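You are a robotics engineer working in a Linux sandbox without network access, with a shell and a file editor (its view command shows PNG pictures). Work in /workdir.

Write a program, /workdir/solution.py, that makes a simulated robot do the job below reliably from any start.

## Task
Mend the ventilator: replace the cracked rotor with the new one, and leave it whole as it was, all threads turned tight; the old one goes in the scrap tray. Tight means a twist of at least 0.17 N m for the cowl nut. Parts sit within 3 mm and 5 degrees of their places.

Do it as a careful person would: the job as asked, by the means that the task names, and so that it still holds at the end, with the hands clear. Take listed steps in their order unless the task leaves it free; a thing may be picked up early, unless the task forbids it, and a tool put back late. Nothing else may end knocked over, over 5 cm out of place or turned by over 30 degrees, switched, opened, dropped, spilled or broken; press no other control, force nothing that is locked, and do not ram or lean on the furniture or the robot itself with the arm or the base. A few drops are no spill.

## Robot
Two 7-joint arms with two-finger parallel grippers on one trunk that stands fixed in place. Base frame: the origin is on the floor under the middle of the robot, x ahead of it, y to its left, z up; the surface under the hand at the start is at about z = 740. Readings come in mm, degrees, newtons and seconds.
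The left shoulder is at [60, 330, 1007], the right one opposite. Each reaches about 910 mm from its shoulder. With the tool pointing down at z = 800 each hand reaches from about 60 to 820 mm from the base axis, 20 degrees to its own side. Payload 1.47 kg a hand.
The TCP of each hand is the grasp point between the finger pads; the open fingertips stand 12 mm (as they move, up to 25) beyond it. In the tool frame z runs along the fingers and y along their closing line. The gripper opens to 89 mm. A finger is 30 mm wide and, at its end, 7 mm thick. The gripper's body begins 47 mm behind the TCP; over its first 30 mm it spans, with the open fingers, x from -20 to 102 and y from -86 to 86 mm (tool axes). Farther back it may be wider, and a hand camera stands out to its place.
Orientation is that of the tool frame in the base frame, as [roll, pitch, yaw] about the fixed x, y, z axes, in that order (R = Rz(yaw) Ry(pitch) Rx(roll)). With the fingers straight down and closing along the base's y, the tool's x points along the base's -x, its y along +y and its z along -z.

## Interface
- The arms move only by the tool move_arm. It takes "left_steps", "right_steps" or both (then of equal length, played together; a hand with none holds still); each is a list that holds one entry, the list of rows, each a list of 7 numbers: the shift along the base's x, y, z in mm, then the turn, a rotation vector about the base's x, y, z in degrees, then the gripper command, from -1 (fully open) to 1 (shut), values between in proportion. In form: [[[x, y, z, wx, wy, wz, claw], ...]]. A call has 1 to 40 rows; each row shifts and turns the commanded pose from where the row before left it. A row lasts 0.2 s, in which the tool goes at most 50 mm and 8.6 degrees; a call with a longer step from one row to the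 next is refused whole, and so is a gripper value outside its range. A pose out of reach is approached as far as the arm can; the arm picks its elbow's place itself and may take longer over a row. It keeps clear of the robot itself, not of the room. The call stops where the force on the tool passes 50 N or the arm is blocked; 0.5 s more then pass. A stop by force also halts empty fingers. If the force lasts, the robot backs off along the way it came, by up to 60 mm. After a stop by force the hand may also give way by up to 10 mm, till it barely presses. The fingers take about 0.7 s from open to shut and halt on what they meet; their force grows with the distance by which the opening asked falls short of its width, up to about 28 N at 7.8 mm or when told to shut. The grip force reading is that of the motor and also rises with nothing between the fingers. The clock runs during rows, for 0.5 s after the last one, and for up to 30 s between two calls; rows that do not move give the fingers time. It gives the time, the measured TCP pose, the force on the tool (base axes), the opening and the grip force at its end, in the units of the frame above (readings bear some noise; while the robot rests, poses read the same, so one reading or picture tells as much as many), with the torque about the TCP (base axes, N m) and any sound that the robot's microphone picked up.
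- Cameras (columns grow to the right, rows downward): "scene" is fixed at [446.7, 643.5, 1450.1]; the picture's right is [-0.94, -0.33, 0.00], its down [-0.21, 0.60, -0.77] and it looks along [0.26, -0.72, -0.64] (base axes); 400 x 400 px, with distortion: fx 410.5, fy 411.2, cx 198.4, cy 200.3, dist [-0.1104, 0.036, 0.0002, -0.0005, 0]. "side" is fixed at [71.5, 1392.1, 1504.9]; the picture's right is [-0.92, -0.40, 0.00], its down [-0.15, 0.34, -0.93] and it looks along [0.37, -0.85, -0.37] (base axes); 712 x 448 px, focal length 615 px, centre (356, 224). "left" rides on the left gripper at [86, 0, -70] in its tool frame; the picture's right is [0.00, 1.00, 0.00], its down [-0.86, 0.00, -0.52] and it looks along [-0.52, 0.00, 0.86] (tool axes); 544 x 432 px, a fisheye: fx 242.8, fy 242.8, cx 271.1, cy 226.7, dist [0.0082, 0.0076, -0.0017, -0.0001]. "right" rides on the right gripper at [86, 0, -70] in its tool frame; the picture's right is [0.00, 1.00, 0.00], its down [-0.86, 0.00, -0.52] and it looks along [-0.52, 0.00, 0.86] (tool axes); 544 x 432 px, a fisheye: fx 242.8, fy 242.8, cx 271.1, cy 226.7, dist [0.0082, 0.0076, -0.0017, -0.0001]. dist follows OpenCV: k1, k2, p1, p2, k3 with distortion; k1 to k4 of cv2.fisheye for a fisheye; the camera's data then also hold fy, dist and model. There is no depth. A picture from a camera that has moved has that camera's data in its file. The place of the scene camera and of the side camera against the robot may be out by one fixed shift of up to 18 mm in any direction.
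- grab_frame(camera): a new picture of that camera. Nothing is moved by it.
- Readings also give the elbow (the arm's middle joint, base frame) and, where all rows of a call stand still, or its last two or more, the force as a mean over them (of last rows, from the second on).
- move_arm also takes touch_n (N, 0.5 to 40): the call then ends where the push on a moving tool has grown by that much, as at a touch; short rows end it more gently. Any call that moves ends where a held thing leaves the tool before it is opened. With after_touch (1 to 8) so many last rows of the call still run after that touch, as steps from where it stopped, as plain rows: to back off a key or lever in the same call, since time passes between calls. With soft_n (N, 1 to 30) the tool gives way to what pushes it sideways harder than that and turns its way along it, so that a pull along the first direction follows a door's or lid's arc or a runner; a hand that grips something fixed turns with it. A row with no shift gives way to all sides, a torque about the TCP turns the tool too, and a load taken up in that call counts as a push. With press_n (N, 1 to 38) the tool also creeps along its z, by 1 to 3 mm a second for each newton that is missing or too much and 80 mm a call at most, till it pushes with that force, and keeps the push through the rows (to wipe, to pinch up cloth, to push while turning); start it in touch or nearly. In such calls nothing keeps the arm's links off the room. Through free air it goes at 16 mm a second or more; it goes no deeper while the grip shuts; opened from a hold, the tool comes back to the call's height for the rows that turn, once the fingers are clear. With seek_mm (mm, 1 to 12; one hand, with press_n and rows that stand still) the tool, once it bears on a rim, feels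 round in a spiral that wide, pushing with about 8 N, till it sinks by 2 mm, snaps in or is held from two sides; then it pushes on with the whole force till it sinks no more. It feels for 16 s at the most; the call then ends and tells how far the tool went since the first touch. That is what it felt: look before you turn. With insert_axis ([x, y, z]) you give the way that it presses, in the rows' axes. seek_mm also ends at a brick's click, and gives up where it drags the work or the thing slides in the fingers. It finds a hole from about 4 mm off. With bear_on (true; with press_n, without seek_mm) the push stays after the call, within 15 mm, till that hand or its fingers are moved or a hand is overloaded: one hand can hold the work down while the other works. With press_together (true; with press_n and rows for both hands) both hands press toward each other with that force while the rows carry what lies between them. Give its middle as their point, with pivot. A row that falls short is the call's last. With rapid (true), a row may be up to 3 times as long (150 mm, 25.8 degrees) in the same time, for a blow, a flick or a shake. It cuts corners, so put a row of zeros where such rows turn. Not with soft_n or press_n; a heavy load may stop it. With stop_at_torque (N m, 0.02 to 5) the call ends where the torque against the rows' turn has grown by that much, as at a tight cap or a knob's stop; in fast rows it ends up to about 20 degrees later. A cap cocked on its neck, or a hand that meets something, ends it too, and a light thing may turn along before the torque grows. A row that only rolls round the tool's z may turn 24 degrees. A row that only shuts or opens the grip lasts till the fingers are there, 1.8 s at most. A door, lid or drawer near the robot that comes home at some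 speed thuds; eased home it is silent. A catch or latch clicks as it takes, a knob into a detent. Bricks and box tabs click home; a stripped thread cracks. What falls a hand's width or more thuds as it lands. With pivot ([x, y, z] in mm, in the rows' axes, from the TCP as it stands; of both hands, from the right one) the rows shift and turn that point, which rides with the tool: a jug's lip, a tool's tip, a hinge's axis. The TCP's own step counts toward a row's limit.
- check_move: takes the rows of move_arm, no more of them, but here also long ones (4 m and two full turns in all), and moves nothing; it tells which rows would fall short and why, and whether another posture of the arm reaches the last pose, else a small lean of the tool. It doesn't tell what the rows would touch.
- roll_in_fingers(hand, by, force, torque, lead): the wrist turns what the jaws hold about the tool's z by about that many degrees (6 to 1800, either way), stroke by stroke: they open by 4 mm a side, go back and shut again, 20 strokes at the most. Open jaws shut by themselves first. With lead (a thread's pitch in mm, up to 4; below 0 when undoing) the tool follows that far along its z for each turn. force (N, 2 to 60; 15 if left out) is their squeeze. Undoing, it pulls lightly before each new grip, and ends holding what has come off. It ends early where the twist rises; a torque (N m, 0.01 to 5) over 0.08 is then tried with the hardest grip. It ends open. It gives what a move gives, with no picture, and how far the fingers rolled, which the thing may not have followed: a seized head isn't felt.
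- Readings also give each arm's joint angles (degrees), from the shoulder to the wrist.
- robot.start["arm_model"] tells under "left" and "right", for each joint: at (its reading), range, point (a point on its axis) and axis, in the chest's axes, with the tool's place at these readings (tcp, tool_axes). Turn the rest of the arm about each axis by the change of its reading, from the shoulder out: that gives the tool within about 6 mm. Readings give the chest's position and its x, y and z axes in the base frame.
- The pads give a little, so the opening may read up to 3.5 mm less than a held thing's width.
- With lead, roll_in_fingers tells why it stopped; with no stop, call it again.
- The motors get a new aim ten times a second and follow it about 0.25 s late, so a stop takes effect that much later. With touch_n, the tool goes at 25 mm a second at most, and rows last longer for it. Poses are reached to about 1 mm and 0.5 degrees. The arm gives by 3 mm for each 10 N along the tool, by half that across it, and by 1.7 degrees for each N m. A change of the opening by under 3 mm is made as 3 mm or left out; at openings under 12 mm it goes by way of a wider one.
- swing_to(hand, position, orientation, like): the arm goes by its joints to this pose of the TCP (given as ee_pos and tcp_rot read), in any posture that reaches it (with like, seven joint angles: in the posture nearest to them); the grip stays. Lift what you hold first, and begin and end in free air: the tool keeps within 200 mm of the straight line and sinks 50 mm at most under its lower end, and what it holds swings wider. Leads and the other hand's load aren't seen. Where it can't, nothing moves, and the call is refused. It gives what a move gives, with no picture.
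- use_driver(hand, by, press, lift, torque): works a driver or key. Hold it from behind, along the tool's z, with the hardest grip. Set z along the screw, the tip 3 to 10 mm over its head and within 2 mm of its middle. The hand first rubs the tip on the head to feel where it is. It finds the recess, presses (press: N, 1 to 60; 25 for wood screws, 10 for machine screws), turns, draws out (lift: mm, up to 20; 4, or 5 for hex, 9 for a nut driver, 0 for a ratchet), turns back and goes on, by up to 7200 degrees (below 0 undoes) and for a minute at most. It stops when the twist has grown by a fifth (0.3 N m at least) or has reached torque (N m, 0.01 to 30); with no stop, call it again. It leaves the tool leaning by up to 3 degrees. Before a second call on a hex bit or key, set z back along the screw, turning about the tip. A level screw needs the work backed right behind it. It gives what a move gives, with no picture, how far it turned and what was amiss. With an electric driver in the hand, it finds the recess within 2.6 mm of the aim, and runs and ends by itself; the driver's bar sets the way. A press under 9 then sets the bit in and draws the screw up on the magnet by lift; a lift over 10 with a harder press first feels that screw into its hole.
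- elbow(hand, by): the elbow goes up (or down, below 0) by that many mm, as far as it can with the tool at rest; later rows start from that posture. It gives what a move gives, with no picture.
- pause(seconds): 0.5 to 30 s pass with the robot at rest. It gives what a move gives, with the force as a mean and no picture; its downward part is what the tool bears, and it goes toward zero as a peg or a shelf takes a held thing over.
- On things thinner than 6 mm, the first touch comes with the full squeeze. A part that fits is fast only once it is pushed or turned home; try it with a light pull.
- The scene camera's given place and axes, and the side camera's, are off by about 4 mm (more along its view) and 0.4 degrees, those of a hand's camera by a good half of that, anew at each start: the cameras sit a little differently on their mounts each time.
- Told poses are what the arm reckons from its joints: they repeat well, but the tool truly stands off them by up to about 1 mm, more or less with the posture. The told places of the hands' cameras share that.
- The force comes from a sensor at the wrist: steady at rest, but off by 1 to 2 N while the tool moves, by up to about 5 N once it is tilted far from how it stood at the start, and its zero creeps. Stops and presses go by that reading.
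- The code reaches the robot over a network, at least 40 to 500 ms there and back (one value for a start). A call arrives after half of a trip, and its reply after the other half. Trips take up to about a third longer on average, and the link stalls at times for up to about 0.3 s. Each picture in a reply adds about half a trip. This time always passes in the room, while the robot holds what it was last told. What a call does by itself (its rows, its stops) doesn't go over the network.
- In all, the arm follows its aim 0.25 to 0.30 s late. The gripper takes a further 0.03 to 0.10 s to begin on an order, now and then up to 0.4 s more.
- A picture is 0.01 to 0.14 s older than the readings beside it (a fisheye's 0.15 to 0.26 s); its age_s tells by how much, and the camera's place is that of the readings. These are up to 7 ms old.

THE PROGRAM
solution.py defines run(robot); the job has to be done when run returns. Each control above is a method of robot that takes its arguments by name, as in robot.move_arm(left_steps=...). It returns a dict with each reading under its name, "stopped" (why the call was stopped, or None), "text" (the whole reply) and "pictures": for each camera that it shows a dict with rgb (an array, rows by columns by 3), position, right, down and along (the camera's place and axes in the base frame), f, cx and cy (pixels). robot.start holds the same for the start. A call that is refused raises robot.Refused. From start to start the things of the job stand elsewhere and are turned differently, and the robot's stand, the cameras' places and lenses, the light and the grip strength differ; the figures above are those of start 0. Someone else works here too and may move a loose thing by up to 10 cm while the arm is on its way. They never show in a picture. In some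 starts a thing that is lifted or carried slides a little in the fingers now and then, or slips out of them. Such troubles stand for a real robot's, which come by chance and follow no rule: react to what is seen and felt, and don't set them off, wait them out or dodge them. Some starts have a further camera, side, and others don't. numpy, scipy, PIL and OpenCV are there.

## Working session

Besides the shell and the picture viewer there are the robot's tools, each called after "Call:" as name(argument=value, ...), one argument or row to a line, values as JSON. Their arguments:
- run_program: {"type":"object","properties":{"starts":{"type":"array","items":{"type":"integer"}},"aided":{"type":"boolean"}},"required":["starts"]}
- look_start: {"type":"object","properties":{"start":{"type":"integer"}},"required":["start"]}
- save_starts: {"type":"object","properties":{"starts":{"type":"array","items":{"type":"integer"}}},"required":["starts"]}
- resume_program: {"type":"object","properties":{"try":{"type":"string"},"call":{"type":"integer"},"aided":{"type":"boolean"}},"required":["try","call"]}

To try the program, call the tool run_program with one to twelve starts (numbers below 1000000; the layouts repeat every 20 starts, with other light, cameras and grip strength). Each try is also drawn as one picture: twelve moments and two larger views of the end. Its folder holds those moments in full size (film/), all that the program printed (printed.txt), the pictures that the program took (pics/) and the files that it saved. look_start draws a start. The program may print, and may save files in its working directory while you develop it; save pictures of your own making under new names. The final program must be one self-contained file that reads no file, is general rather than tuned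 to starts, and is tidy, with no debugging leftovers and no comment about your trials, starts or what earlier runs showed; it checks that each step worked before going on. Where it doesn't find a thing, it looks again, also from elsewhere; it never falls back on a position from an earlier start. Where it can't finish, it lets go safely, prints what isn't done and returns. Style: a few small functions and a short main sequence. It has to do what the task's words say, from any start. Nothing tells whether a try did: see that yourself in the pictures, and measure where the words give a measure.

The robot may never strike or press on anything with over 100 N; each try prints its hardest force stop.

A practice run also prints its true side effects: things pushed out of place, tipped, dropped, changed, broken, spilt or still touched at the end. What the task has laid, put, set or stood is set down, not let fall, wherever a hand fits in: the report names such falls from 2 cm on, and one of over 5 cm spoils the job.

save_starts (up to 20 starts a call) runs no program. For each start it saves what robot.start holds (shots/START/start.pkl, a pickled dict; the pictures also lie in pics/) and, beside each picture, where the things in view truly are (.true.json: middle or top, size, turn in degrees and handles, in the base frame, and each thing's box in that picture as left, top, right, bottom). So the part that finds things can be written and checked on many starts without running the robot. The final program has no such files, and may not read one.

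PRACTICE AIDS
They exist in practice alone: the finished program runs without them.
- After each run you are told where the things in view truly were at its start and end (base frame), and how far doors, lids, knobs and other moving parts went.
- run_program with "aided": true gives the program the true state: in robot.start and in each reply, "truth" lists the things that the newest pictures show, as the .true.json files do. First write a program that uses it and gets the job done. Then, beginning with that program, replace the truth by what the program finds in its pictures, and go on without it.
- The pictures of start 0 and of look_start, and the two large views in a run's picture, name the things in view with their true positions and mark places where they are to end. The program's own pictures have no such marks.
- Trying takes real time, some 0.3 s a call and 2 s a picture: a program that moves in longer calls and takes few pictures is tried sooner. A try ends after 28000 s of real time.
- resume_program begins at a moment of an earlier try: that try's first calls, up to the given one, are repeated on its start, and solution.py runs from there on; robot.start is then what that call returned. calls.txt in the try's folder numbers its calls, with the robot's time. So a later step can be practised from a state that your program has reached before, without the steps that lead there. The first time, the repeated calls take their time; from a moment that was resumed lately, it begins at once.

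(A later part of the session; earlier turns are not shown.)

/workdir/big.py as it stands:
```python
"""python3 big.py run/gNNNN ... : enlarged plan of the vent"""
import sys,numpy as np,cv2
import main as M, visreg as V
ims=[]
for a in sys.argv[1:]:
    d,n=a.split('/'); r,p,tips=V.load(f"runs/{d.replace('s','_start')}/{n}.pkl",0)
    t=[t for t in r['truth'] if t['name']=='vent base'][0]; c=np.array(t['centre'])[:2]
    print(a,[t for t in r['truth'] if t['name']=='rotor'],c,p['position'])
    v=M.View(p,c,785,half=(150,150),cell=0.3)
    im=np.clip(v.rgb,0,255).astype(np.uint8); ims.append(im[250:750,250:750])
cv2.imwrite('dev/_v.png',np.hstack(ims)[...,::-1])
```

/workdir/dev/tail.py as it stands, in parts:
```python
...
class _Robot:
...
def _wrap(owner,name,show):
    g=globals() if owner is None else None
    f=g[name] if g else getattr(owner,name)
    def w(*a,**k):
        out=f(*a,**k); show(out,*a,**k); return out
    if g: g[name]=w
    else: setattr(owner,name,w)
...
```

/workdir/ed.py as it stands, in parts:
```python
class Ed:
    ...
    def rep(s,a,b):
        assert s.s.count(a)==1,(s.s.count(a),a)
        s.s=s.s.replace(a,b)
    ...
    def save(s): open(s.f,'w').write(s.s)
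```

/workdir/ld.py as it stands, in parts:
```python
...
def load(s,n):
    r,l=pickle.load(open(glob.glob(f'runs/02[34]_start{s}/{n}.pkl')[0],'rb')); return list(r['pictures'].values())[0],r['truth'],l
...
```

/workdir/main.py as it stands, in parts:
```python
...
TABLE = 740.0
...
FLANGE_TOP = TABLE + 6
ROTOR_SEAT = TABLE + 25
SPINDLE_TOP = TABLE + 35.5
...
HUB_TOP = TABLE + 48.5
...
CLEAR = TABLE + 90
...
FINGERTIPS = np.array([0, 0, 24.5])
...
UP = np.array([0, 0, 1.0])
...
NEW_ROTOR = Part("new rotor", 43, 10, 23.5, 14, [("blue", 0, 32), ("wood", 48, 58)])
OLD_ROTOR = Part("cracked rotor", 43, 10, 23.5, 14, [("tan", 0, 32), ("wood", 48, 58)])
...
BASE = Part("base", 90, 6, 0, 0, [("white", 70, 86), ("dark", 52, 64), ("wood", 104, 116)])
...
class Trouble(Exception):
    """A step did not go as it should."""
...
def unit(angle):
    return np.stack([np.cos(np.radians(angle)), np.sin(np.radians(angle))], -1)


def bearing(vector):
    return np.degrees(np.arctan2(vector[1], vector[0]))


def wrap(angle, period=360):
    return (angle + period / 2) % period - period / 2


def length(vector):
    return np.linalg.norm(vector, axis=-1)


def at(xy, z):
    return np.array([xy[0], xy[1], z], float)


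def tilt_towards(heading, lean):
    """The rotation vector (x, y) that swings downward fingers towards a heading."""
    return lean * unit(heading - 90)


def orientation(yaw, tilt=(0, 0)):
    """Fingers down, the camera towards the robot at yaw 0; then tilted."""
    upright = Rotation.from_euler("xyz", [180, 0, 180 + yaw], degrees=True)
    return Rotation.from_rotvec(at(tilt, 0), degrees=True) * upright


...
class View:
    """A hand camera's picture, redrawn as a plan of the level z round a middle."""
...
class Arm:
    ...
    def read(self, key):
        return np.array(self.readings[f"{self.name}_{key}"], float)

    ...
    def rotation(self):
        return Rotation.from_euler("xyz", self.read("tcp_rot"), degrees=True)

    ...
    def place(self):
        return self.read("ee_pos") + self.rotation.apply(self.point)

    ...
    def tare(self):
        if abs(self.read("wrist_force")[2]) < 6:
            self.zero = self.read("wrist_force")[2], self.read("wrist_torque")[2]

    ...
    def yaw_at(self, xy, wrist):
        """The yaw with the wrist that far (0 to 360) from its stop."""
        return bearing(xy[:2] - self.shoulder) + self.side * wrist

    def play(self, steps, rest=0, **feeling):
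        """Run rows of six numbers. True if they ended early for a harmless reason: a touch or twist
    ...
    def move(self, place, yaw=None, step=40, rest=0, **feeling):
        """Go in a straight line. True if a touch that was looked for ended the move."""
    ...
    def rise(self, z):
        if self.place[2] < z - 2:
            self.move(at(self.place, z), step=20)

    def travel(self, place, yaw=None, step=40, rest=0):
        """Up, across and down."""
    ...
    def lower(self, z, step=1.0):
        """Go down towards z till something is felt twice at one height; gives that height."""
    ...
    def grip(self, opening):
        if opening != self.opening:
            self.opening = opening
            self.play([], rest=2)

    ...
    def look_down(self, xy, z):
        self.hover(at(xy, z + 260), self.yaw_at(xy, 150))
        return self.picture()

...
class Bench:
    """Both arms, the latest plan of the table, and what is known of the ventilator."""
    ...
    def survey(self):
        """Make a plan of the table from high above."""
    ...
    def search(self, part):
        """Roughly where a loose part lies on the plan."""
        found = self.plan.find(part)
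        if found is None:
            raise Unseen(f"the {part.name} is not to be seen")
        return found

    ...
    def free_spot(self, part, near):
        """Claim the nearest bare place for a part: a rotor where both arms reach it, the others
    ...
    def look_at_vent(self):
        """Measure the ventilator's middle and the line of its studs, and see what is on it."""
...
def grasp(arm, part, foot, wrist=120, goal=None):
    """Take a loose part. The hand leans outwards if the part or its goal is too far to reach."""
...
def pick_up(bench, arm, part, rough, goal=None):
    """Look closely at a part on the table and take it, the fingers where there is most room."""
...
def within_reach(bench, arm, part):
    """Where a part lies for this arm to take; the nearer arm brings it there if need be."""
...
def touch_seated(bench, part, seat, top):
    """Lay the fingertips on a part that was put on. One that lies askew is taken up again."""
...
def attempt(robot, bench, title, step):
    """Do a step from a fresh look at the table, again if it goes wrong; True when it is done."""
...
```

View /workdir/dev/_v.png

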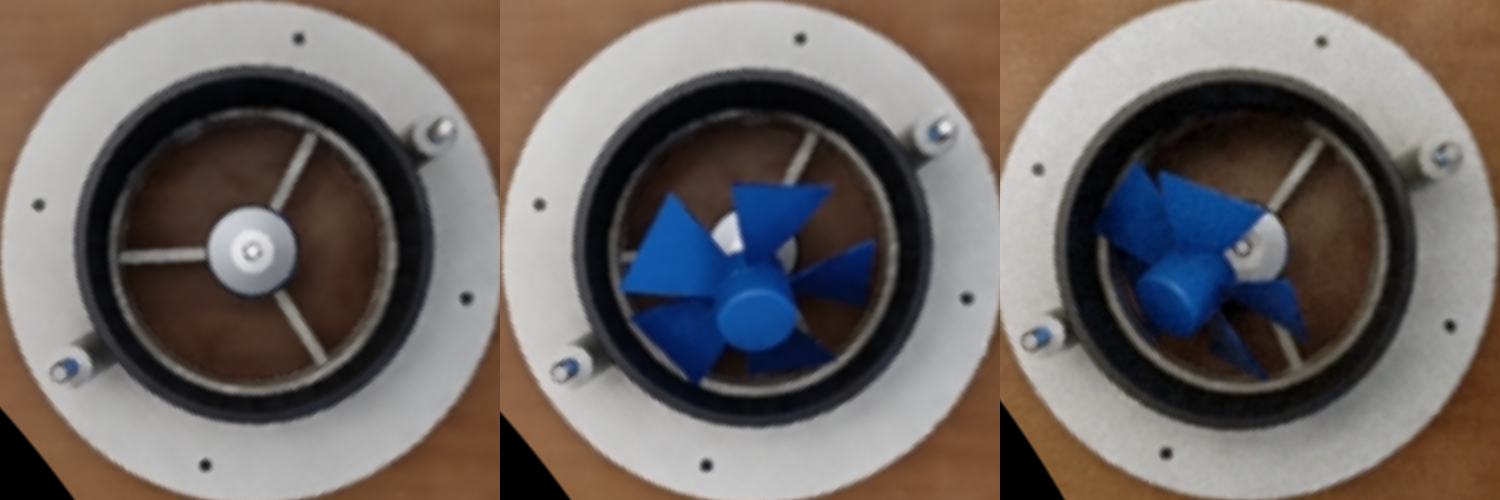

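```bash
cd /workdir && ls runs | sed 's/_start.*//' | uniq -c | tr '\n' ';'; echo; grep -H "slipped out" runs/0[12]*/log.txt runs/03[1356]*/log.txt | cut -c1-210 | sed "s/'attempt:[0-9]*', //"; cat dev/exp_drop2.py
```

```text
      1 002;      1 003;      1 004;      1 005;      1 006;      1 007;      1 008;      1 009;      1 010;      1 011;      1 012;      1 013;      2 014;      3 015;      1 016;      1 017;      1 018;      1 019;      1 020;      1 021;      1 022;     10 023;     10 024;      4 025;      5 026;     12 027;     12 028;      7 029;      4 030;     12 031;      6 032;      8 033;      2 035;     12 036;
runs/031_start188/log.txt:344 627 TROUBLE the new rotor slipped out of the fingers ['fit_new_rotor:914', 'feel_home:668', 'play:279'] base [522, 245, 771] y-53; fly screen [521, 246, 768] y-53; 
runs/036_start233/log.txt:355 733 TROUBLE the cowl slipped out of the fingers ['fit_cowl:968', 'feel_home:691', 'perch_on_pins:681', 'travel:354', 'rise:350', 'move:320', 'play:301'] base [555, 
runs/036_start233/log.txt:369 756 TROUBLE the cowl slipped out of the fingers ['fit_cowl:968', 'feel_home:691', 'perch_on_pins:681', 'travel:354', 'rise:350', 'move:320', 'play:301'] base [555, 
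runs/036_start236/log.txt:278 487 TROUBLE the new rotor slipped out of the fingers ['fit_new_rotor:958', 'feel_home:691', 'perch_on_pins:681', 'travel:359', 'move:320', 'play:301'] base [530, 15
_left={'new rotor':3,'cowl':3,'cowl nut':1}
_rng=[None]
def _drop(arm,place,yaw):
    if _rng[0] is None: _rng[0]=np.random.default_rng(int(place[0]*100))
    part=arm.load
    if _left[part.name]>0:
        _left[part.name]-=1
        off=np.r_[_rng[0].uniform(0,5)*unit(_rng[0].uniform(0,360)),_rng[0].choice([1,4,12,25])]
        arm.travel(at(place+off,CLEAR),yaw,step=30); arm.move(place+off,yaw,step=5,touch_n=3)
        arm.load=None; arm.point=FINGERTIPS; arm.grip(89); arm.rise(CLEAR+20); arm.play([],rest=5)
        _p('DROP',part.name,off,_tr(_S['last']))
        raise Trouble('faked drop')
_fh=feel_home
def feel_home(arm,xy,yaw,perch,seat,sway):
    _drop(arm,at(xy,perch),yaw); return _fh(arm,xy,yaw,perch,seat,sway)
_st=start_thread
def start_thread(arm,stud):
    _drop(arm,at(stud,STUD_TOP),arm.yaw); return _st(arm,stud)
```

```bash
cd /workdir && cat dev/exp_kick.py | head -30; cat ed.py; grep -l arm_model *.py dev/*.py; python3 - <<'EOF'
import pickle
C=pickle.load(open('runs/036_start236/calls.pkl','rb'))
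print([k for k in C[282][3]], C[282][:3])
EOF
sed -n 280,285p runs/036_start236/calls.txt | cut -c1-150; grep -h "DROP new" runs/032*/log.txt | sed 's/fly screen.*; rotor/ rotor/; s/; nut.*//' | cut -c1-150
```

```text
def _B():
    T={t['name']:t for t in _S['last']['truth']}
    return np.r_[T['vent base']['centre'][:2],T['vent base']['yaw'],T['fly screen']['yaw']-T['vent base']['yaw']]
def _stops(bench,n0):
    return [c[3]['stopped'].split('(')[1][0]+c[3]['stopped'].split(' at ')[1].split()[0] for c in bench.hand.robot.calls if c[0]>n0 and c[3]['stopped'] and 'limit' in c[3]['stopped']]
def _cycle(bench,variant,held):
    arm=bench.hand; b=_B()
    stud=bench.vent+b[:2]-_S['b0'][:2]+64*unit(bench.stud_line+b[2]-_S['b0'][2])
    n0=_S['n']
    for offset in search_pattern(1.8):
        arm.roll(arm.yaw_at(stud,180)-60-arm.yaw)
        arm.settle(at(stud+offset,STUD_TOP+6),within=0.6)
        arm.move(at(arm.place,STUD_TOP-8),step=0.8,touch_n=2); arm.tare(); arm.add_push(3)
        arm.roll(-90,-0.25,rate=12)
        if arm.is_fast(): break
    else: raise Trouble('no capture')
    arm.add_push(2-arm.push)
    _p('CAP',held,variant,_B()-b,_stops(bench,n0))
    b=_B(); stud=bench.vent+b[:2]-_S['b0'][:2]+64*unit(bench.stud_line+b[2]-_S['b0'][2])
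    if held: bench.helper.press(15)
    regrip_nut(arm,at(stud,NUT_SEAT+5),1)
    b=_B(); n0=_S['n']; f=arm.read('wrist_force')
    if variant=='slow': arm.roll(STROKE,2.0,rest=2); arm.is_fast()
    if variant=='quick': arm.roll(STROKE,0.0); arm.move(arm.place+4*UP,step=5)
    if variant=='pull': arm.is_fast(); arm.roll(STROKE,1.5)
    arm.move(arm.place+5*UP,step=3,touch_n=4)
    _p('REL',held,variant,_B()-b,_stops(bench,n0),f)
    arm.take(NUT,arm.place-NUT.tips*UP)
def _t(bench):
    try:
class Ed:
    def __init__(s,f='main.py'): s.f=f; s.s=open(f).read()
    def rep(s,a,b):
        assert s.s.count(a)==1,(s.s.count(a),a)
        s.s=s.s.replace(a,b)
    def between(s,a,b,new):
        assert s.s.count(a)==1,(s.s.count(a),a)
        i=s.s.index(a); j=s.s.index(b,i+1)
        s.s=s.s[:i]+new+s.s[j:]
    def save(s): open(s.f,'w').write(s.s)
main.py
solution.py
dev/main_v2.py
dev/main_v3.py
dev/main_v4.py
dev/main_v4b.py
dev/main_v5.py
dev/main_v6.py
['stopped', 'text', 'taken', 'truth'] (283, 'grab_frame', {'camera': 'left'})
280 490.0 s grab_frame
281 492.4 s move_arm
282 492.5 s grab_frame
283 492.7 s grab_frame
284 494.2 s move_arm
285 501.2 s move_arm
319 585 DROP new rotor [3.67 0.43 4.  ] base [631, 63, 771] y-69;  rotor [647, 53, 776] y148 t46
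296 515 DROP new rotor [-3.94  1.74 25.  ] base [553, 174, 771] y-59;  rotor [536, 162, 774] y-76 t54
298 558 DROP new rotor [-2.78  1.41  4.  ] base [578, 147, 771] y-60;  rotor [574, 155, 781] y-101 t42
339 623 DROP new rotor [ 0.41 -0.73  4.  ] base [580, 148, 771] y-60;  rotor [582, 143, 783] y-76 t35
380 685 DROP new rotor [2.06 2.4  1.  ] base [579, 150, 771] y-60;  rotor [584, 158, 782] y-56 t43
306 621 DROP new rotor [ 1.11  1.91 12.  ] base [560, 233, 771] y-54;  rotor [562, 242, 782] y140 t45
347 690 DROP new rotor [ 0.23 -0.52  4.  ] base [563, 234, 771] y-54;  rotor [567, 227, 781] y144 t39
388 759 DROP new rotor [ 0.33 -0.02 12.  ] base [559, 233, 771] y-54;  rotor [560, 232, 778] y164
270 471 DROP new rotor [ 1.2 -0.4  4. ] base [532, 160, 771] y-56;  rotor [534, 153, 783] y-126 t41
319 535 DROP new rotor [0.06 0.69 4.  ] base [526, 159, 771] y-56;  rotor [527, 160, 778] y-113
290 501 DROP new rotor [-0.61 -3.02 12.  ] base [583, 161, 771] y-58;  rotor [602, 157, 775] y-36 t53
```

```bash
cd /workdir && cat > dev/exp_fish.py <<'EOF'

def _rot(): return [(t['centre'],t['yaw'],t['tilt']) for t in _S['last']['truth'] if t['name'] in('rotor','fly screen')]
def rotor_middle(view,rotor,near):
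    patch=ndimage.binary_opening(view.masks[rotor.rings[0][0]],iterations=2)&(length(view.xy-near)<100)
    return np.array(cv2.minEnclosingCircle(np.float32(view.xy[patch]))[0])
def fish_out(bench,rotor):
    arm=bench.hand
    view=View(arm.look_down(bench.vent,FLANGE_TOP),bench.vent,SPINDLE_TOP)
    middle=rotor_middle(view,rotor,bench.vent); offset=length(middle-bench.vent); away=bearing(middle-bench.vent)
    print('middle',middle,'off %.0f away %.0f'%(offset,away),_rot())
    blade=at(middle-17*unit(away),HUB_TOP+12-0.65*offset)
    arm.lean=tilt_towards(away,40)
    yaw=arm.yaw_at(blade,180)+wrap(away+90-arm.yaw_at(blade,180),180)
    back=-orientation(yaw,arm.lean).apply(UP)
    arm.opening=34
    arm.travel(blade+55*back,yaw,rest=2); arm.tare()
    t=arm.move(blade,yaw,step=4,touch_n=3)
    print(' at',t,arm.place-blade,arm.read('joint angles').round(),_rot())
    arm.grip(0); print(' shut',arm.read('gripper_width'),arm.read('wrist_force'),_rot())
    t=arm.move(arm.place+[0,0,60],step=4,touch_n=8); print(' up',t,arm.read('gripper_width'),arm.read('wrist_force'),_rot())
    spot=bench.free_spot(rotor,bench.vent)
    arm.move(at(spot-22*unit(away),CLEAR+30),step=30)
    arm.move(at(arm.place,TABLE+75),step=10)
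    arm.lower(TABLE+20,step=2); print(' down',arm.place,_rot())
    arm.grip(34); arm.move(arm.place+50*back,step=5); arm.rise(CLEAR); print(' left',_rot())
def _run(robot):
    if 'arm_model' not in robot.start: robot.start['arm_model']=_pk.load(open('/workdir/shots/0/start.pkl','rb'))['arm_model']
    bench=Bench(robot); bench.vent=np.array([t for t in robot.start['truth'] if t['name']=='vent base'][0]['centre'][:2]); bench.topmost=BASE; bench.approach=35
    for a in bench.arms: a.yaw=a.yaw_at(a.place,180)+wrap(a.yaw-a.yaw_at(a.place,180))
    bench.survey(); bench.look_at_vent()
    true=np.array([t for t in _S['last']['truth'] if t['name']=='vent base'][0]['centre'][:2])
    bench.hand.camera_error+=bench.hand.rotation.inv().apply(at(bench.vent-true,0)); bench.look_at_vent()
    fish_out(bench,NEW_ROTOR)
EOF
cat main.py dev/tail.py dev/exp_fish.py > solution.py; sed -n 296,298p runs/032_start193/calls.txt;  sed -n 289,292p runs/032_start197/calls.txt
```

```text
296 514.9 s move_arm
297 517.3 s move_arm
298 517.4 s grab_frame
289 499.5 s move_arm
290 501.1 s move_arm
291 503.6 s move_arm
292 503.6 s grab_frame
```

Call:
resume_program(
  try="032_start193",
  call=296,
  aided=true,
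)

```text
start 193: the program ran to its end; ended at 554 s after 24 calls; force stops 0; side effects: none; picture: runs/037_start193/film.png
truly, at the start (base frame, mm): vent base middle [552.0, 177.0, 771.0], turned -128.0 degrees; fly screen middle [552.0, 177.0, 768.0], turned -128.0 degrees; vent cowl middle [552.0, 177.0, 795.0], turned -128.0 degrees; rotor middle [430.0, -100.0, 751.0], turned -104.0 degrees; cowl nut middle [591.0, 228.0, 803.0], turned -128.0 degrees; cowl nut middle [512.0, 127.0, 803.0], turned -128.0 degrees; scrap top [595.0, -110.0, 744.0], turned -90.0 degrees; scrap tray middle [595.0, -110.0, 757.0], turned -90.0 degrees
truly, at the end (base frame, mm): vent base middle [554.0, 173.0, 771.0], turned -60.0 degrees; fly screen middle [553.0, 173.0, 768.0], turned -59.0 degrees; vent cowl middle [566.0, 396.0, 759.0], turned -59.0 degrees; rotor middle [412.0, 143.0, 751.0], turned -90.0 degrees; cowl nut middle [408.0, 250.0, 747.0], turned 180.0 degrees; cowl nut middle [473.0, 316.0, 747.0], turned 178.0 degrees; cracked rotor middle [596.0, -110.0, 755.0], turned -59.0 degrees; scrap top [595.0, -110.0, 744.0], turned -90.0 degrees; scrap tray middle [595.0, -110.0, 757.0], turned -90.0 degrees; vent leaflet middle [862.0, 168.0, 873.0], turned -94.0 degrees
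middle [546.06 169.4 ] off 8 away -147 [([551.0, 174.0, 768.0], -59.0, 0), ([536.0, 162.0, 774.0], -76.0, 54)]
 at False [-0.66 -0.29  0.37] [-10.  51.  22.  74.   8.  88. -50.] [([551.0, 174.0, 768.0], -59.0, 0), ([536.0, 162.0, 774.0], -76.0, 54)]
 shut 2.4 [ 0.7 -0.2  4.6] [([553.0, 173.0, 768.0], -59.0, 0), ([537.0, 164.0, 777.0], -85.0, 53)]
 up False 2.4 [ 0.4 -0.2 -0.5] [([553.0, 173.0, 768.0], -59.0, 0), ([537.0, 165.0, 833.0], -86.0, 56)]
 down [418.7  149.43 799.48] [([553.0, 173.0, 768.0], -59.0, 0), ([395.0, 135.0, 777.0], -86.0, 55)]
 left [([553.0, 173.0, 768.0], -59.0, 0), ([412.0, 143.0, 751.0], -90.0, 0)]
```

```bash
cd /workdir && cat > big2.py <<'EOF'
import sys,numpy as np,cv2
from scipy import ndimage
import main as M, visreg as V
ims=[]
for a in sys.argv[1:]:
    d,n=a.split('/'); r,p,tips=V.load(f"runs/{d.replace('s','_start')}/{n}.pkl",0)
    t=[t for t in r['truth'] if t['name']=='vent base'][0]; c=np.array(t['centre'])[:2]
    v=M.View(p,c,775.5)
    im=np.clip(v.rgb,0,255).astype(np.uint8); m=im//3; m[v.masks['blue']]=(0,0,255); m[v.masks['tan']]=(200,200,0)
    ims.append(np.vstack([cv2.resize(x[130:270,130:270],None,fx=2,fy=2,interpolation=cv2.INTER_NEAREST) for x in (im,m)]))
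cv2.imwrite('dev/_v.png',np.hstack(ims)[...,::-1])
EOF
ls runs/032_start193 runs/032_start197 runs/032_start192 runs/032_start194| grep "g0[23]" | tr '\n' ' '; grep "vent.*new rotor" runs/032_start19[2347]/log.txt | cut -c1-32 | head -30 | tr '\n' ' '
```

```text
g0203.pkl g0205.pkl g0207.pkl g0209.pkl g0210.pkl g0250.pkl g0251.pkl g0253.pkl g0255.pkl g0256.pkl g0261.pkl g0263.pkl g0277.pkl g0282.pkl g0284.pkl g0285.pkl g0290.pkl g0308.pkl g0321.pkl g0323.pkl g0324.pkl g0332.pkl g0334.pkl g0340.pkl g0342.pkl g0343.pkl g0350.pkl g0352.pkl g0358.pkl g0360.pkl g0361.pkl g0368.pkl g0370.pkl g0376.pkl g0378.pkl g0379.pkl g0386.pkl g0388.pkl g0394.pkl g0396.pkl g0397.pkl g0200.pkl g0202.pkl g0204.pkl g0205.pkl g0247.pkl g0248.pkl g0250.pkl g0252.pkl g0253.pkl g0258.pkl g0260.pkl g0262.pkl g0276.pkl g0281.pkl g0283.pkl g0284.pkl g0286.pkl g0298.pkl g0300.pkl g0301.pkl g0308.pkl g0310.pkl g0316.pkl g0318.pkl g0319.pkl g0326.pkl g0328.pkl g0334.pkl g0336.pkl g0337.pkl g0345.pkl g0347.pkl g0353.pkl g0355.pkl g0356.pkl g0363.pkl g0365.pkl g0371.pkl g0373.pkl g0374.pkl g0381.pkl g0383.pkl g0389.pkl g0391.pkl g0392.pkl g0399.pkl g0200.pkl g0202.pkl g0204.pkl g0206.pkl g0207.pkl g0249.pkl g0250.pkl g0252.pkl g0254.pkl g0255.pkl g0260.pkl g0262.pkl g0264.pkl g0278.pkl g0283.pkl g0285.pkl g0286.pkl g0288.pkl g0300.pkl g0302.pkl g0303.pkl g0310.pkl g0324.pkl g0326.pkl g0327.pkl g0329.pkl g0341.pkl g0343.pkl g0344.pkl g0351.pkl g0365.pkl g0367.pkl g0368.pkl g0370.pkl g0382.pkl g0384.pkl g0385.pkl g0200.pkl g0202.pkl g0203.pkl g0243.pkl g0244.pkl g0246.pkl g0248.pkl g0249.pkl g0254.pkl g0256.pkl g0270.pkl g0275.pkl g0277.pkl g0278.pkl g0280.pkl g0292.pkl g0294.pkl g0295.pkl g0302.pkl g0304.pkl g0310.pkl g0312.pkl g0313.pkl g0320.pkl g0322.pkl g0328.pkl g0330.pkl g0331.pkl g0338.pkl g0340.pkl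 g0346.pkl g0348.pkl g0349.pkl g0356.pkl g0358.pkl g0364.pkl g0366.pkl g0367.pkl g0374.pkl g0376.pkl g0382.pkl g0384.pkl g0385.pkl g0392.pkl g0394.pkl runs/032_start192/log.txt:324 59 runs/032_start192/log.txt:343 61 runs/032_start192/log.txt:361 64 runs/032_start192/log.txt:379 66 runs/032_start192/log.txt:397 68 runs/032_start192/log.txt:415 71 runs/032_start192/log.txt:433 73 runs/032_start192/log.txt:451 76 runs/032_start192/log.txt:469 78 runs/032_start193/log.txt:301 52 runs/032_start193/log.txt:319 54 runs/032_start193/log.txt:337 56 runs/032_start193/log.txt:356 58 runs/032_start193/log.txt:374 61 runs/032_start193/log.txt:392 63 runs/032_start193/log.txt:411 65 runs/032_start193/log.txt:429 67 runs/032_start193/log.txt:447 70 runs/032_start194/log.txt:303 56 runs/032_start194/log.txt:344 62 runs/032_start194/log.txt:385 69 runs/032_start194/log.txt:413 73 runs/032_start194/log.txt:433 76 runs/032_start194/log.txt:451 78 runs/032_start194/log.txt:469 80 runs/032_start197/log.txt:295 50 runs/032_start197/log.txt:313 52 runs/032_start197/log.txt:331 54 runs/032_start197/log.txt:349 56 runs/032_start197/log.txt:367 59 
```

```bash
cd /workdir && python3 big2.py 032s192/g0324 032s193/g0301 032s197/g0295 032s194/g0303 036s236/g0283
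```

```text
(no output)
```

View /workdir/dev/_v.png

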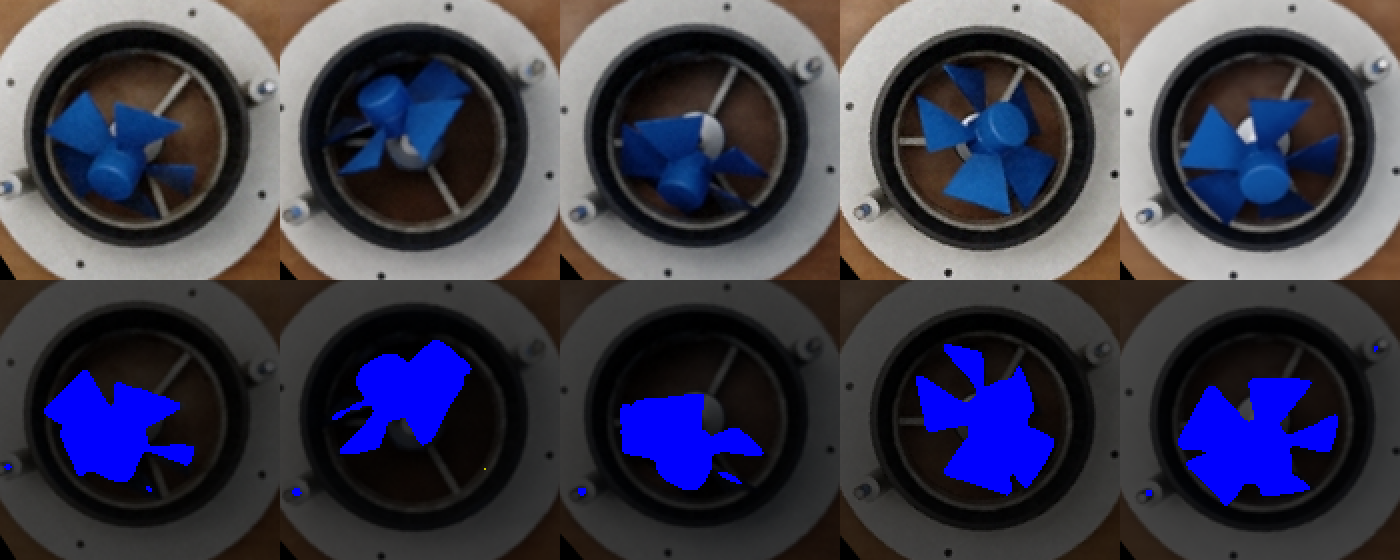

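```bash
cd /workdir && cat > dev/_t.py <<'EOF'
import sys,glob,pickle,numpy as np,cv2
sys.path.insert(0,'.')
import main as M, visreg as V
seen=set()
for f in sorted(glob.glob('runs/032*/g0[2-4]*.pkl')+glob.glob('runs/036_start236/g0[23]*.pkl')+glob.glob('runs/031_start188/g03*.pkl')):
    r=pickle.load(open(f,'rb')); T={t['name']:t for t in r['truth']}; pos=np.array(list(r['pictures'].values())[0]['position'])
    if 'rotor' not in T or 'vent base' not in T: continue
    b=np.array(T['vent base']['centre'][:2]); c=np.array(T['rotor']['centre']); key=(f[:17],*(c//3))
    if M.length(pos[:2]-b)>10 or M.length(c[:2]-b)>60 or key in seen or pos[2]>1100: continue
    seen.add(key); r,p,_=V.load(f); v0=M.View(p,b,746); b2=v0.middle(M.BASE,b); v=M.View(p,b,775)
    m=v.middle(M.NEW_ROTOR,b2)-b2; pts=v.xy[v.masks['blue']&(M.length(v.xy-b2)<52)]
    e=np.array(cv2.minEnclosingCircle(np.float32(pts))[0])-b2; w,U=np.linalg.eigh(np.cov(pts.T)); t=c[:2]-b; A=M.bearing(t)
    print(f[5:-4],'true %.0f z%.0f t%d'%(M.length(t),c[2],T['rotor']['tilt']),'| mean %.0f %.0f'%(M.length(m),M.wrap(M.bearing(m)-A)),'| circ %.0f %.0f'%(M.length(e),M.wrap(M.bearing(e)-A)),'| axis %.0f tilt %.0f'%(M.wrap(M.bearing(U[:,0])-A,180),np.degrees(np.arccos(np.sqrt(w[0]/w[1])))))
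EOF
python3 dev/_t.py; python3 - <<'EOF'
import glob,pickle
for f in sorted(glob.glob('/workdir/runs/0[23]*/calls.pkl')):
    try: C=pickle.load(open(f,'rb'))
    except Exception: continue
    pw={}
    for n,k,kw,r in C:
        if r.get('stopped') and 'left the tool' in r['stopped']:
            s='left' if 'left_steps' in kw else 'right'; print(f[14:27],n,pw.get(s),'->',r.get(s+'_gripper_width'),r.get(s+'_ee_pos'))
        for s in('left','right'):
            if s+'_gripper_width' in r: pw[s]=r[s+'_gripper_width']
EOF
python3 slides.py runs/036* 2>&1 | tail -20 | cut -c1-200
```

```text
031_start188/g0349 true 1 z778 t0 | mean 1 -61 | circ 0 -44 | axis -80 tilt 9
032_start192/g0323 true 19 z776 t46 | mean 13 -36 | circ 10 -20 | axis 15 tilt 42
032_start192/g0332 true 22 z773 t50 | mean 15 -31 | circ 15 -14 | axis 1 tilt 48
032_start192/g0342 true 23 z773 t50 | mean 17 -30 | circ 12 -17 | axis 8 tilt 49
032_start192/g0468 true 22 z772 t50 | mean 17 -31 | circ 12 -23 | axis 12 tilt 47
032_start193/g0300 true 21 z774 t54 | mean 14 -20 | circ 8 0 | axis -1 tilt 50
032_start193/g0308 true 22 z774 t54 | mean 14 -19 | circ 8 3 | axis 1 tilt 51
032_start193/g0363 true 22 z774 t54 | mean 14 -19 | circ 8 3 | axis 0 tilt 51
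032_start193/g0381 true 22 z774 t54 | mean 14 -21 | circ 8 5 | axis 1 tilt 51
032_start193/g0436 true 20 z774 t54 | mean 14 -19 | circ 9 2 | axis 0 tilt 51
032_start194/g0302 true 9 z781 t42 | mean 4 -73 | circ 3 21 | axis 9 tilt 44
032_start194/g0343 true 5 z783 t35 | mean 3 -80 | circ 3 6 | axis -2 tilt 36
032_start194/g0384 true 9 z782 t43 | mean 5 -83 | circ 2 -55 | axis 5 tilt 43
032_start194/g0412 true 22 z774 t52 | mean 15 -36 | circ 10 -21 | axis 3 tilt 45
032_start194/g0422 true 21 z774 t52 | mean 15 -36 | circ 10 -18 | axis 6 tilt 47
032_start195/g0310 true 9 z782 t45 | mean 4 -81 | circ 3 7 | axis 9 tilt 47
032_start195/g0351 true 8 z781 t39 | mean 4 -83 | circ 1 -38 | axis 0 tilt 39
032_start195/g0392 true 1 z778 t0 | mean 0 -135 | circ 0 -129 | axis 3 tilt 9
032_start196/g0274 true 7 z783 t41 | mean 5 -69 | circ 2 -111 | axis 3 tilt 39
032_start196/g0282 true 8 z782 t42 | mean 5 -71 | circ 3 -20 | axis -3 tilt 40
032_start196/g0323 true 1 z778 t0 | mean 0 163 | circ 0 -178 | axis 85 tilt 8
032_start196/g0349 true 1 z777 t0 | mean 0 154 | circ 0 -180 | axis 87 tilt 11
032_start196/g0436 true 1 z777 t0 | mean 0 160 | circ 0 177 | axis 80 tilt 8
032_start197/g0294 true 19 z775 t53 | mean 13 -30 | circ 6 -12 | axis -7 tilt 51
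032_start197/g0302 true 20 z775 t53 | mean 13 -30 | circ 6 -5 | axis -7 tilt 51
032_start197/g0392 true 22 z775 t55 | mean 14 -25 | circ 7 -3 | axis -7 tilt 53
036_start236/g0282 true 16 z780 t36 | mean 10 -34 | circ 5 -26 | axis 11 tilt 37
036_start236/g0331 true 16 z780 t33 | mean 12 -29 | circ 8 -27 | axis 16 tilt 33
036_start236/g0355 true 18 z779 t34 | mean 13 -29 | circ 9 -34 | axis 20 tilt 34
025_start120/ 242 89.8 -> 89.1 [594.5, 41.9, 809.1]
025_start121/ 245 88.4 -> 88.7 [522.6, 147.7, 814.6]
025_start125/ 252 90.0 -> 88.8 [610.7, 227.6, 807.5]
027_start143/ 223 88.8 -> 88.8 [447.1, 287.4, 810.2]
027_start149/ 199 90.1 -> 89.3 [625.3, 211.2, 809.1]
028_start150/ 341 0.0 -> 0.0 [581.7, 427.7, 809.6]
030_start171/ 303 41.2 -> 0.0 [476.6, 505.7, 864.4]
031_start187/ 224 90.0 -> 88.8 [503.3, 165.6, 808.4]
031_start188/ 344 22.4 -> 0.0 [522.0, 245.6, 816.1]
032_start195/ 560 41.2 -> 0.0 [548.9, 507.5, 866.1]
036_start233/ 223 88.4 -> 88.7 [534.1, 168.7, 814.5]
036_start233/ 355 41.2 -> 4.1 [545.5, 388.9, 878.6]
036_start233/ 369 41.2 -> 0.0 [528.8, 374.3, 870.0]
036_start234/ 225 88.8 -> 88.8 [558.2, 136.2, 814.7]
036_start236/ 278 22.4 -> 0.0 [534.5, 157.4, 866.0]
036_start242/ 231 88.3 -> 88.3 [522.0, 179.3, 809.7]
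Traceback (most recent call last):
  File "/workdir/slides.py", line 5, in <module>
    C=pickle.load(open(f'runs/{run}/calls.pkl','rb')); out=[]
                  ~~~~^^^^^^^^^^^^^^^^^^^^^^^^^^^^^^
FileNotFoundError: [Errno 2] No such file or directory: 'runs/runs/036_start232/calls.pkl'
```

```bash
cd /workdir && python3 - <<'EOF'
from ed import Ed
e=Ed()
e.rep('''    def share(self, colour, middle, radius):
''','''    def slope(self, rotor, spindle):
        """A rotor's tilt from its foreshortening, the heading downhill, and its topmost blade.
        The blades' pitch puts the middle of its patch to the right of that heading."""
        patch = self.xy[self.masks[rotor.rings[0][0]] & (length(self.xy - spindle) < 52)]
        spread, axes = np.linalg.eigh(np.cov(patch.T))
        downhill = axes[:, 0] * np.sign(axes[:, 0] @ unit(bearing(patch.mean(0) - spindle) + 50))
        blade = patch[patch @ downhill < min(patch @ downhill) + 12].mean(0)
        return np.degrees(np.arccos(np.sqrt(spread[0] / spread[1]))), bearing(downhill), blade

    def share(self, colour, middle, radius):
''')
e.rep('''def press_home(bench):
''','''def fish_out(bench, rotor, downhill, blade):
    """Lift a tilted rotor out of the housing by its topmost blade and lay it on the table."""
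    arm, opening = bench.hand, 34
    arm.lean, arm.opening = tilt_towards(downhill, 40), opening
    yaw = arm.yaw_at(blade, 180) + wrap(downhill + 90 - arm.yaw_at(blade, 180), 180)
    fingers = orientation(yaw, arm.lean).apply(UP)
    arm.travel(blade - 45 * fingers, yaw, rest=2)
    arm.move(blade + 10 * fingers, yaw, step=4, touch_n=3)
    arm.grip(0)
    if arm.read("gripper_width") < 1 or arm.move(arm.place + 65 * UP, step=4, touch_n=8):
        arm.grip(opening)
        arm.move(arm.place - 55 * fingers, step=5)
        raise Trouble(f"the {rotor.name} is stuck in the housing")
    edge = bench.free_spot(rotor, bench.vent) - 35 * unit(downhill)
    arm.move(at(edge + 25 * unit(downhill), arm.place[2]), step=30)
    arm.lower(TABLE + 30, step=3)
    arm.grip(opening)
    arm.move(at(edge, TABLE + 24), step=4, touch_n=5)
    arm.move(at(edge - 25 * unit(downhill), TABLE + 34), step=5)


def check_rotor(bench, rotor):
    """See and feel that a rotor sits on the spindle; one that fell in beside it is taken out."""
    level = HUB_TOP + 8
    view = View(bench.hand.look_down(bench.vent, FLANGE_TOP), bench.vent, level)
    tilt, downhill, blade = view.slope(rotor, bench.vent)
    if tilt > 25:
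        fish_out(bench, rotor, downhill, at(blade, level))
        raise Trouble(f"the {rotor.name} lay tilted in the housing")
    touch_seated(bench, rotor, ROTOR_SEAT, HUB_TOP)


def press_home(bench):
''')
e.rep('''    touch_seated(bench, NEW_ROTOR, ROTOR_SEAT, HUB_TOP)
    arm.tare()''','''    check_rotor(bench, NEW_ROTOR)
    arm.tare()''')
e.save()
EOF
cat > dev/exp_fish.py <<'EOF'

_WHICH='rotor'; _N=7; _R=25
def _rot(): 
    T={t['name']:t for t in _S['last']['truth']}; b=np.array(T['vent base']['centre'][:2]) if 'vent base' in T else np.zeros(2)
    if _WHICH not in T: return 'unseen'
    t=T[_WHICH]; s=T.get('fly screen',t)
    return 'r%.0f a%.0f z%.0f t%d scr%.0f'%(length(t['centre'][:2]-b),bearing(t['centre'][:2]-b),t['centre'][2],t['tilt'],s['centre'][2])
_wrap(View,'slope',lambda o,s,*r:print('  slope %.0f %.0f'%o[:2]))
def _run(robot):
    part=NEW_ROTOR if _WHICH=='rotor' else OLD_ROTOR
    if 'arm_model' not in robot.start: robot.start['arm_model']=_pk.load(open('/workdir/shots/0/start.pkl','rb'))['arm_model']
    bench=Bench(robot); bench.vent=np.array([t for t in robot.start['truth'] if t['name']=='vent base'][0]['centre'][:2]); bench.topmost=BASE; bench.approach=35
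    for a in bench.arms: a.yaw=a.yaw_at(a.place,180)+wrap(a.yaw-a.yaw_at(a.place,180))
    bench.survey(); bench.look_at_vent()
    true=np.array([t for t in _S['last']['truth'] if t['name']=='vent base'][0]['centre'][:2])
    bench.hand.camera_error+=bench.hand.rotation.inv().apply(at(bench.vent-true,0))
    rng=np.random.default_rng(int(true.sum())+_N)
    def clear(bench):
        if bench.topmost is not BASE: check_rotor(bench,part); print('  seated',_rot()); grasp(bench.hand,part,at(bench.vent,ROTOR_SEAT+1)); bench.hand.move(bench.hand.place+15*UP,step=2); raise Trouble('taken off')
        bench.search(part)
    def drop(bench):
        arm=bench.hand; pick_up(bench,arm,part,within_reach(bench,arm,part))
        off=rng.uniform(3,_R)*unit(rng.uniform(0,360))
        arm.travel(at(bench.vent+off,CLEAR-rng.choice([0,0,20,35])),arm.yaw_at(bench.vent,rng.uniform(90,250)),step=30)
        arm.load=None; arm.point=FINGERTIPS; arm.grip(89); arm.play([],rest=6); print(_S['n'],'DROP %.0f'%length(off),_rot())
    for i in range(_N):
        ok=attempt(robot,bench,'clear',clear); print('  ->',ok,_rot())
        if not ok or i==_N-1 or not attempt(robot,bench,'drop',drop): break
EOF
cat main.py dev/tail.py dev/exp_fish.py > solution.py
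```

```text
(no output)
```

Call:
resume_program(
  try="036_start236",
  call=279,
  aided=true,
)

```text
start 236: the program ran to its end; ended at 785 s after 195 calls; force stops 0; side effects: rv rotor is still touched; picture: runs/038_start236/film.png
truly, at the start (base frame, mm): vent base middle [526.0, 158.0, 771.0], turned -60.0 degrees; fly screen middle [526.0, 158.0, 768.0], turned -60.0 degrees; vent cowl middle [526.0, 158.0, 795.0], turned -60.0 degrees; rotor middle [414.0, -102.0, 751.0], turned -147.0 degrees; cowl nut middle [494.0, 214.0, 803.0], turned -60.0 degrees; cowl nut middle [559.0, 103.0, 803.0], turned -60.0 degrees; scrap top [565.0, -95.0, 744.0], turned -93.0 degrees; scrap tray middle [565.0, -95.0, 757.0], turned -93.0 degrees
truly, at the end (base frame, mm): vent base middle [532.0, 159.0, 771.0], turned -59.0 degrees; fly screen middle [533.0, 158.0, 769.0], turned -56.0 degrees; vent cowl middle [564.0, 397.0, 759.0], turned -56.0 degrees; rotor middle [538.0, 149.0, 782.0], turned 12.0 degrees; cowl nut middle [402.0, 260.0, 747.0], turned -178.0 degrees; cowl nut middle [480.0, 310.0, 747.0], turned -177.0 degrees; cracked rotor middle [564.0, -95.0, 755.0], turned -57.0 degrees; scrap top [565.0, -95.0, 744.0], turned -93.0 degrees; scrap tray middle [565.0, -95.0, 757.0], turned -93.0 degrees; vent leaflet middle [903.0, 302.0, 873.0], turned -81.0 degrees
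  slope 36 14
24 clear: the new rotor lay tilted in the housing
  -> True r157 a-129 z751 t0 scr768
46 DROP 5 r21 a95 z774 t51 scr768
  slope 50 93
64 clear: the new rotor lay tilted in the housing
  -> True r172 a-136 z751 t0 scr768
86 DROP 16 r12 a-66 z782 t28 scr768
  slope 25 -98
104 clear: the fingers met something over the new rotor
  slope 25 -97
123 clear: the fingers met something over the new rotor
  slope 23 -89
141 clear: the fingers met something over the new rotor
  slope 25 -92
159 clear: the fingers met something over the new rotor
  slope 24 -91
177 clear: the fingers met something over the new rotor
  slope 24 -92
195 clear: the fingers met something over the new rotor
  -> False r12 a-59 z782 t27 scr769
```

Call:
resume_program(
  try="032_start193",
  call=296,
  aided=true,
)

```text
start 193: the program ran to its end; ended at 847 s after 226 calls; force stops 0; side effects: none; picture: runs/039_start193/film.png
truly, at the start (base frame, mm): vent base middle [552.0, 177.0, 771.0], turned -128.0 degrees; fly screen middle [552.0, 177.0, 768.0], turned -128.0 degrees; vent cowl middle [552.0, 177.0, 795.0], turned -128.0 degrees; rotor middle [430.0, -100.0, 751.0], turned -104.0 degrees; cowl nut middle [591.0, 228.0, 803.0], turned -128.0 degrees; cowl nut middle [512.0, 127.0, 803.0], turned -128.0 degrees; scrap top [595.0, -110.0, 744.0], turned -90.0 degrees; scrap tray middle [595.0, -110.0, 757.0], turned -90.0 degrees
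truly, at the end (base frame, mm): vent base middle [589.0, 156.0, 771.0], turned -70.0 degrees; fly screen middle [410.0, 170.0, 762.0], turned -101.0 degrees; vent cowl middle [566.0, 396.0, 759.0], turned -59.0 degrees; rotor middle [607.0, 145.0, 774.0], turned -54.0 degrees; cowl nut middle [408.0, 250.0, 747.0], turned 180.0 degrees; cowl nut middle [473.0, 316.0, 747.0], turned 178.0 degrees; cracked rotor middle [596.0, -110.0, 755.0], turned -59.0 degrees; scrap top [595.0, -110.0, 744.0], turned -90.0 degrees; vent leaflet middle [862.0, 168.0, 873.0], turned -94.0 degrees; scrap tray middle [595.0, -110.0, 757.0], turned -90.0 degrees
  slope 50 -143
26 clear: the new rotor lay tilted in the housing
  -> True r150 a-160 z751 t0 scr768
48 DROP 19 r11 a-22 z783 t25 scr768
  slope 21 -41
66 clear: the fingers met something over the new rotor
  slope 24 -60
84 clear: the fingers met something over the new rotor
  slope 22 111
105 clear: the fingers met something over the new rotor
  slope 21 -66
124 clear: the fingers met something over the new rotor
  slope 21 -65
145 clear: the new rotor lay askew
  -> True r162 a-119 z751 t0 scr779
176 DROP 5 r19 a-21 z774 t50 scr779
  slope 41 -24
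193 clear: the new rotor lay tilted in the housing
202 clear: the cowl is not where it was
208 clear: the cowl is not where it was
214 clear: the cowl is not where it was
220 clear: the cowl is not where it was
226 clear: the cowl is not where it was
  -> False r21 a-31 z774 t50 scr762
```

```bash
cd /workdir && head -2 runs/038_start236/calls.txt; wc -l runs/038_start236/calls.txt runs/039_start193/calls.txt; ls runs/038_start236 runs/039_start193 | grep "g00[4-9]" | tr '\n' ' '; python3 big.py 038s236/g0091 039s193/g0053 | cut -c1-10
```

```text
1 3.6 s move_arm
2 6.7 s swing_to
  474 runs/038_start236/calls.txt
  522 runs/039_start193/calls.txt
  996 total
g0049.pkl g0051.pkl g0052.pkl g0053.pkl g0067.pkl g0069.pkl g0070.pkl g0072.pkl g0074.pkl g0075.pkl g0077.pkl g0089.pkl g0091.pkl g0092.pkl g0093.pkl g0099.pkl g0051.pkl g0053.pkl g0054.pkl g0055.pkl g0061.pkl g0063.pkl g0069.pkl g0071.pkl g0072.pkl g0073.pkl g0079.pkl g0081.pkl g0089.pkl g0091.pkl g0092.pkl g0093.pkl 038s236/g0
039s193/g0
```

View /workdir/dev/_v.png

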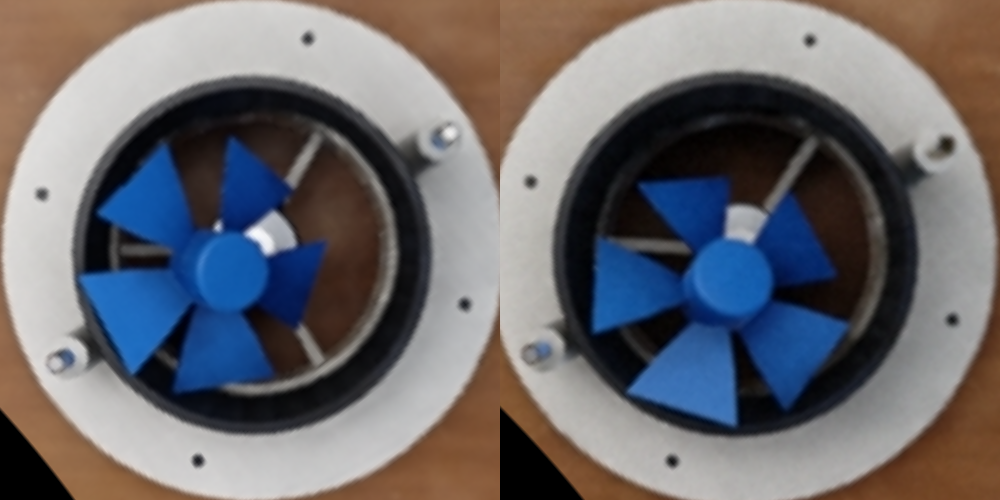

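```bash
cd /workdir && cat > dev/_t.py <<'EOF'
import sys,glob,pickle,numpy as np,cv2
sys.path.insert(0,'.')
import main as M, visreg as V
from scipy import ndimage
seen=set()
for f in sorted(glob.glob('runs/032*/g0[2-4]*.pkl')+glob.glob('runs/036_start236/g0[23]*.pkl')+glob.glob('runs/03[89]*/g*.pkl')):
    r=pickle.load(open(f,'rb')); T={t['name']:t for t in r['truth']}; pos=np.array(list(r['pictures'].values())[0]['position'])
    if 'rotor' not in T or 'vent base' not in T: continue
    b=np.array(T['vent base']['centre'][:2]); c=np.array(T['rotor']['centre']); key=(f[:17],*(c//4))
    if M.length(pos[:2]-b)>10 or M.length(c[:2]-b)>60 or key in seen or pos[2]>1100: continue
    seen.add(key); r,p,_=V.load(f); v0=M.View(p,b,746); b2=v0.middle(M.BASE,b); v=M.View(p,b,796.5)
    pts=v.xy[v.masks['blue']&(M.length(v.xy-b2)<56)]-b2
    e=np.array(cv2.minEnclosingCircle(np.float32(pts))[0]); w,U=np.linalg.eigh(np.cov(pts.T)); t=c[:2]-b; A=M.bearing(t)
    lv=pts@U[:,1]; asym=lv.mean()-(lv.max()+lv.min())/2
    down=M.bearing(U[:,1]*np.sign(asym))+90; d=pts@M.unit(down); blade=pts[d<d.min()+12].mean(0); tl=np.arccos(np.sqrt(w[0]/w[1]))
    err=pts.mean(0)-t
    print(f[5:-4],'true %.0f z%.0f t%d'%(M.length(t),c[2],T['rotor']['tilt']),'| asym %.1f down-rel %.0f tilt %.0f blade r%.0f'%(abs(asym),M.wrap(down-A),np.degrees(tl),M.length(blade)),'| centroid err along %.0f across %.0f'%(err@M.unit(down),err@M.unit(down+90)))
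EOF
python3 dev/_t.py
```

```text
032_start192/g0323 true 19 z776 t46 | asym 3.8 down-rel 15 tilt 42 blade r10 | centroid err along -11 across -4
032_start192/g0332 true 22 z773 t50 | asym 3.6 down-rel 1 tilt 48 blade r9 | centroid err along -10 across -7
032_start192/g0342 true 23 z773 t50 | asym 4.5 down-rel 7 tilt 50 blade r10 | centroid err along -12 across -6
032_start193/g0300 true 21 z774 t54 | asym 4.5 down-rel -1 tilt 50 blade r8 | centroid err along -9 across -5
032_start193/g0363 true 22 z774 t54 | asym 4.8 down-rel 0 tilt 51 blade r8 | centroid err along -9 across -5
032_start193/g0381 true 22 z774 t54 | asym 5.4 down-rel 1 tilt 50 blade r9 | centroid err along -10 across -5
032_start194/g0302 true 9 z781 t42 | asym 4.1 down-rel 9 tilt 44 blade r20 | centroid err along -8 across -2
032_start194/g0343 true 5 z783 t35 | asym 3.1 down-rel -2 tilt 36 blade r23 | centroid err along -5 across -3
032_start194/g0384 true 9 z782 t43 | asym 3.0 down-rel 5 tilt 43 blade r17 | centroid err along -9 across -4
032_start194/g0412 true 22 z774 t52 | asym 4.7 down-rel 3 tilt 45 blade r10 | centroid err along -11 across -7
032_start194/g0422 true 21 z774 t52 | asym 5.8 down-rel 5 tilt 47 blade r11 | centroid err along -10 across -7
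032_start195/g0310 true 9 z782 t45 | asym 4.1 down-rel 10 tilt 46 blade r20 | centroid err along -9 across -2
032_start195/g0351 true 8 z781 t39 | asym 3.1 down-rel 0 tilt 40 blade r24 | centroid err along -8 across -3
032_start195/g0392 true 1 z778 t0 | asym 0.8 down-rel -5 tilt 9 blade r28 | centroid err along -2 across -0
032_start196/g0274 true 7 z783 t41 | asym 2.0 down-rel 3 tilt 39 blade r19 | centroid err along -6 across -4
032_start196/g0282 true 8 z782 t42 | asym 3.1 down-rel -2 tilt 40 blade r22 | centroid err along -6 across -4
032_start196/g0323 true 1 z778 t0 | asym 0.4 down-rel -101 tilt 8 blade r29 | centroid err along 0 across -2
032_start196/g0349 true 1 z777 t0 | asym 0.9 down-rel -97 tilt 11 blade r29 | centroid err along 0 across -2
032_start197/g0294 true 19 z775 t53 | asym 4.2 down-rel -7 tilt 50 blade r7 | centroid err along -9 across -7
032_start197/g0330 true 22 z775 t55 | asym 4.8 down-rel -6 tilt 53 blade r5 | centroid err along -10 across -6
036_start236/g0282 true 16 z780 t36 | asym 3.9 down-rel 12 tilt 37 blade r15 | centroid err along -9 across -4
036_start236/g0307 true 17 z780 t33 | asym 2.6 down-rel 11 tilt 33 blade r13 | centroid err along -9 across -4
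036_start236/g0355 true 18 z779 t34 | asym 2.6 down-rel 20 tilt 35 blade r14 | centroid err along -9 across -3
038_start236/g0007 true 16 z780 t36 | asym 3.7 down-rel 11 tilt 36 blade r14 | centroid err along -9 across -4
038_start236/g0051 true 21 z774 t51 | asym 5.5 down-rel -2 tilt 50 blade r8 | centroid err along -10 across -6
038_start236/g0091 true 12 z782 t28 | asym 2.3 down-rel 147 tilt 25 blade r42 | centroid err along -4 across -2
038_start236/g0182 true 12 z782 t27 | asym 1.8 down-rel 147 tilt 25 blade r42 | centroid err along -5 across -2
039_start193/g0008 true 21 z774 t54 | asym 4.9 down-rel 0 tilt 51 blade r8 | centroid err along -9 across -5
039_start193/g0053 true 11 z783 t25 | asym 1.5 down-rel 163 tilt 21 blade r44 | centroid err along -5 across -1
039_start193/g0100 true 13 z780 t24 | asym 1.9 down-rel 135 tilt 22 blade r41 | centroid err along -4 across -1
039_start193/g0181 true 19 z774 t50 | asym 4.1 down-rel -4 tilt 41 blade r8 | centroid err along -9 across -3
```

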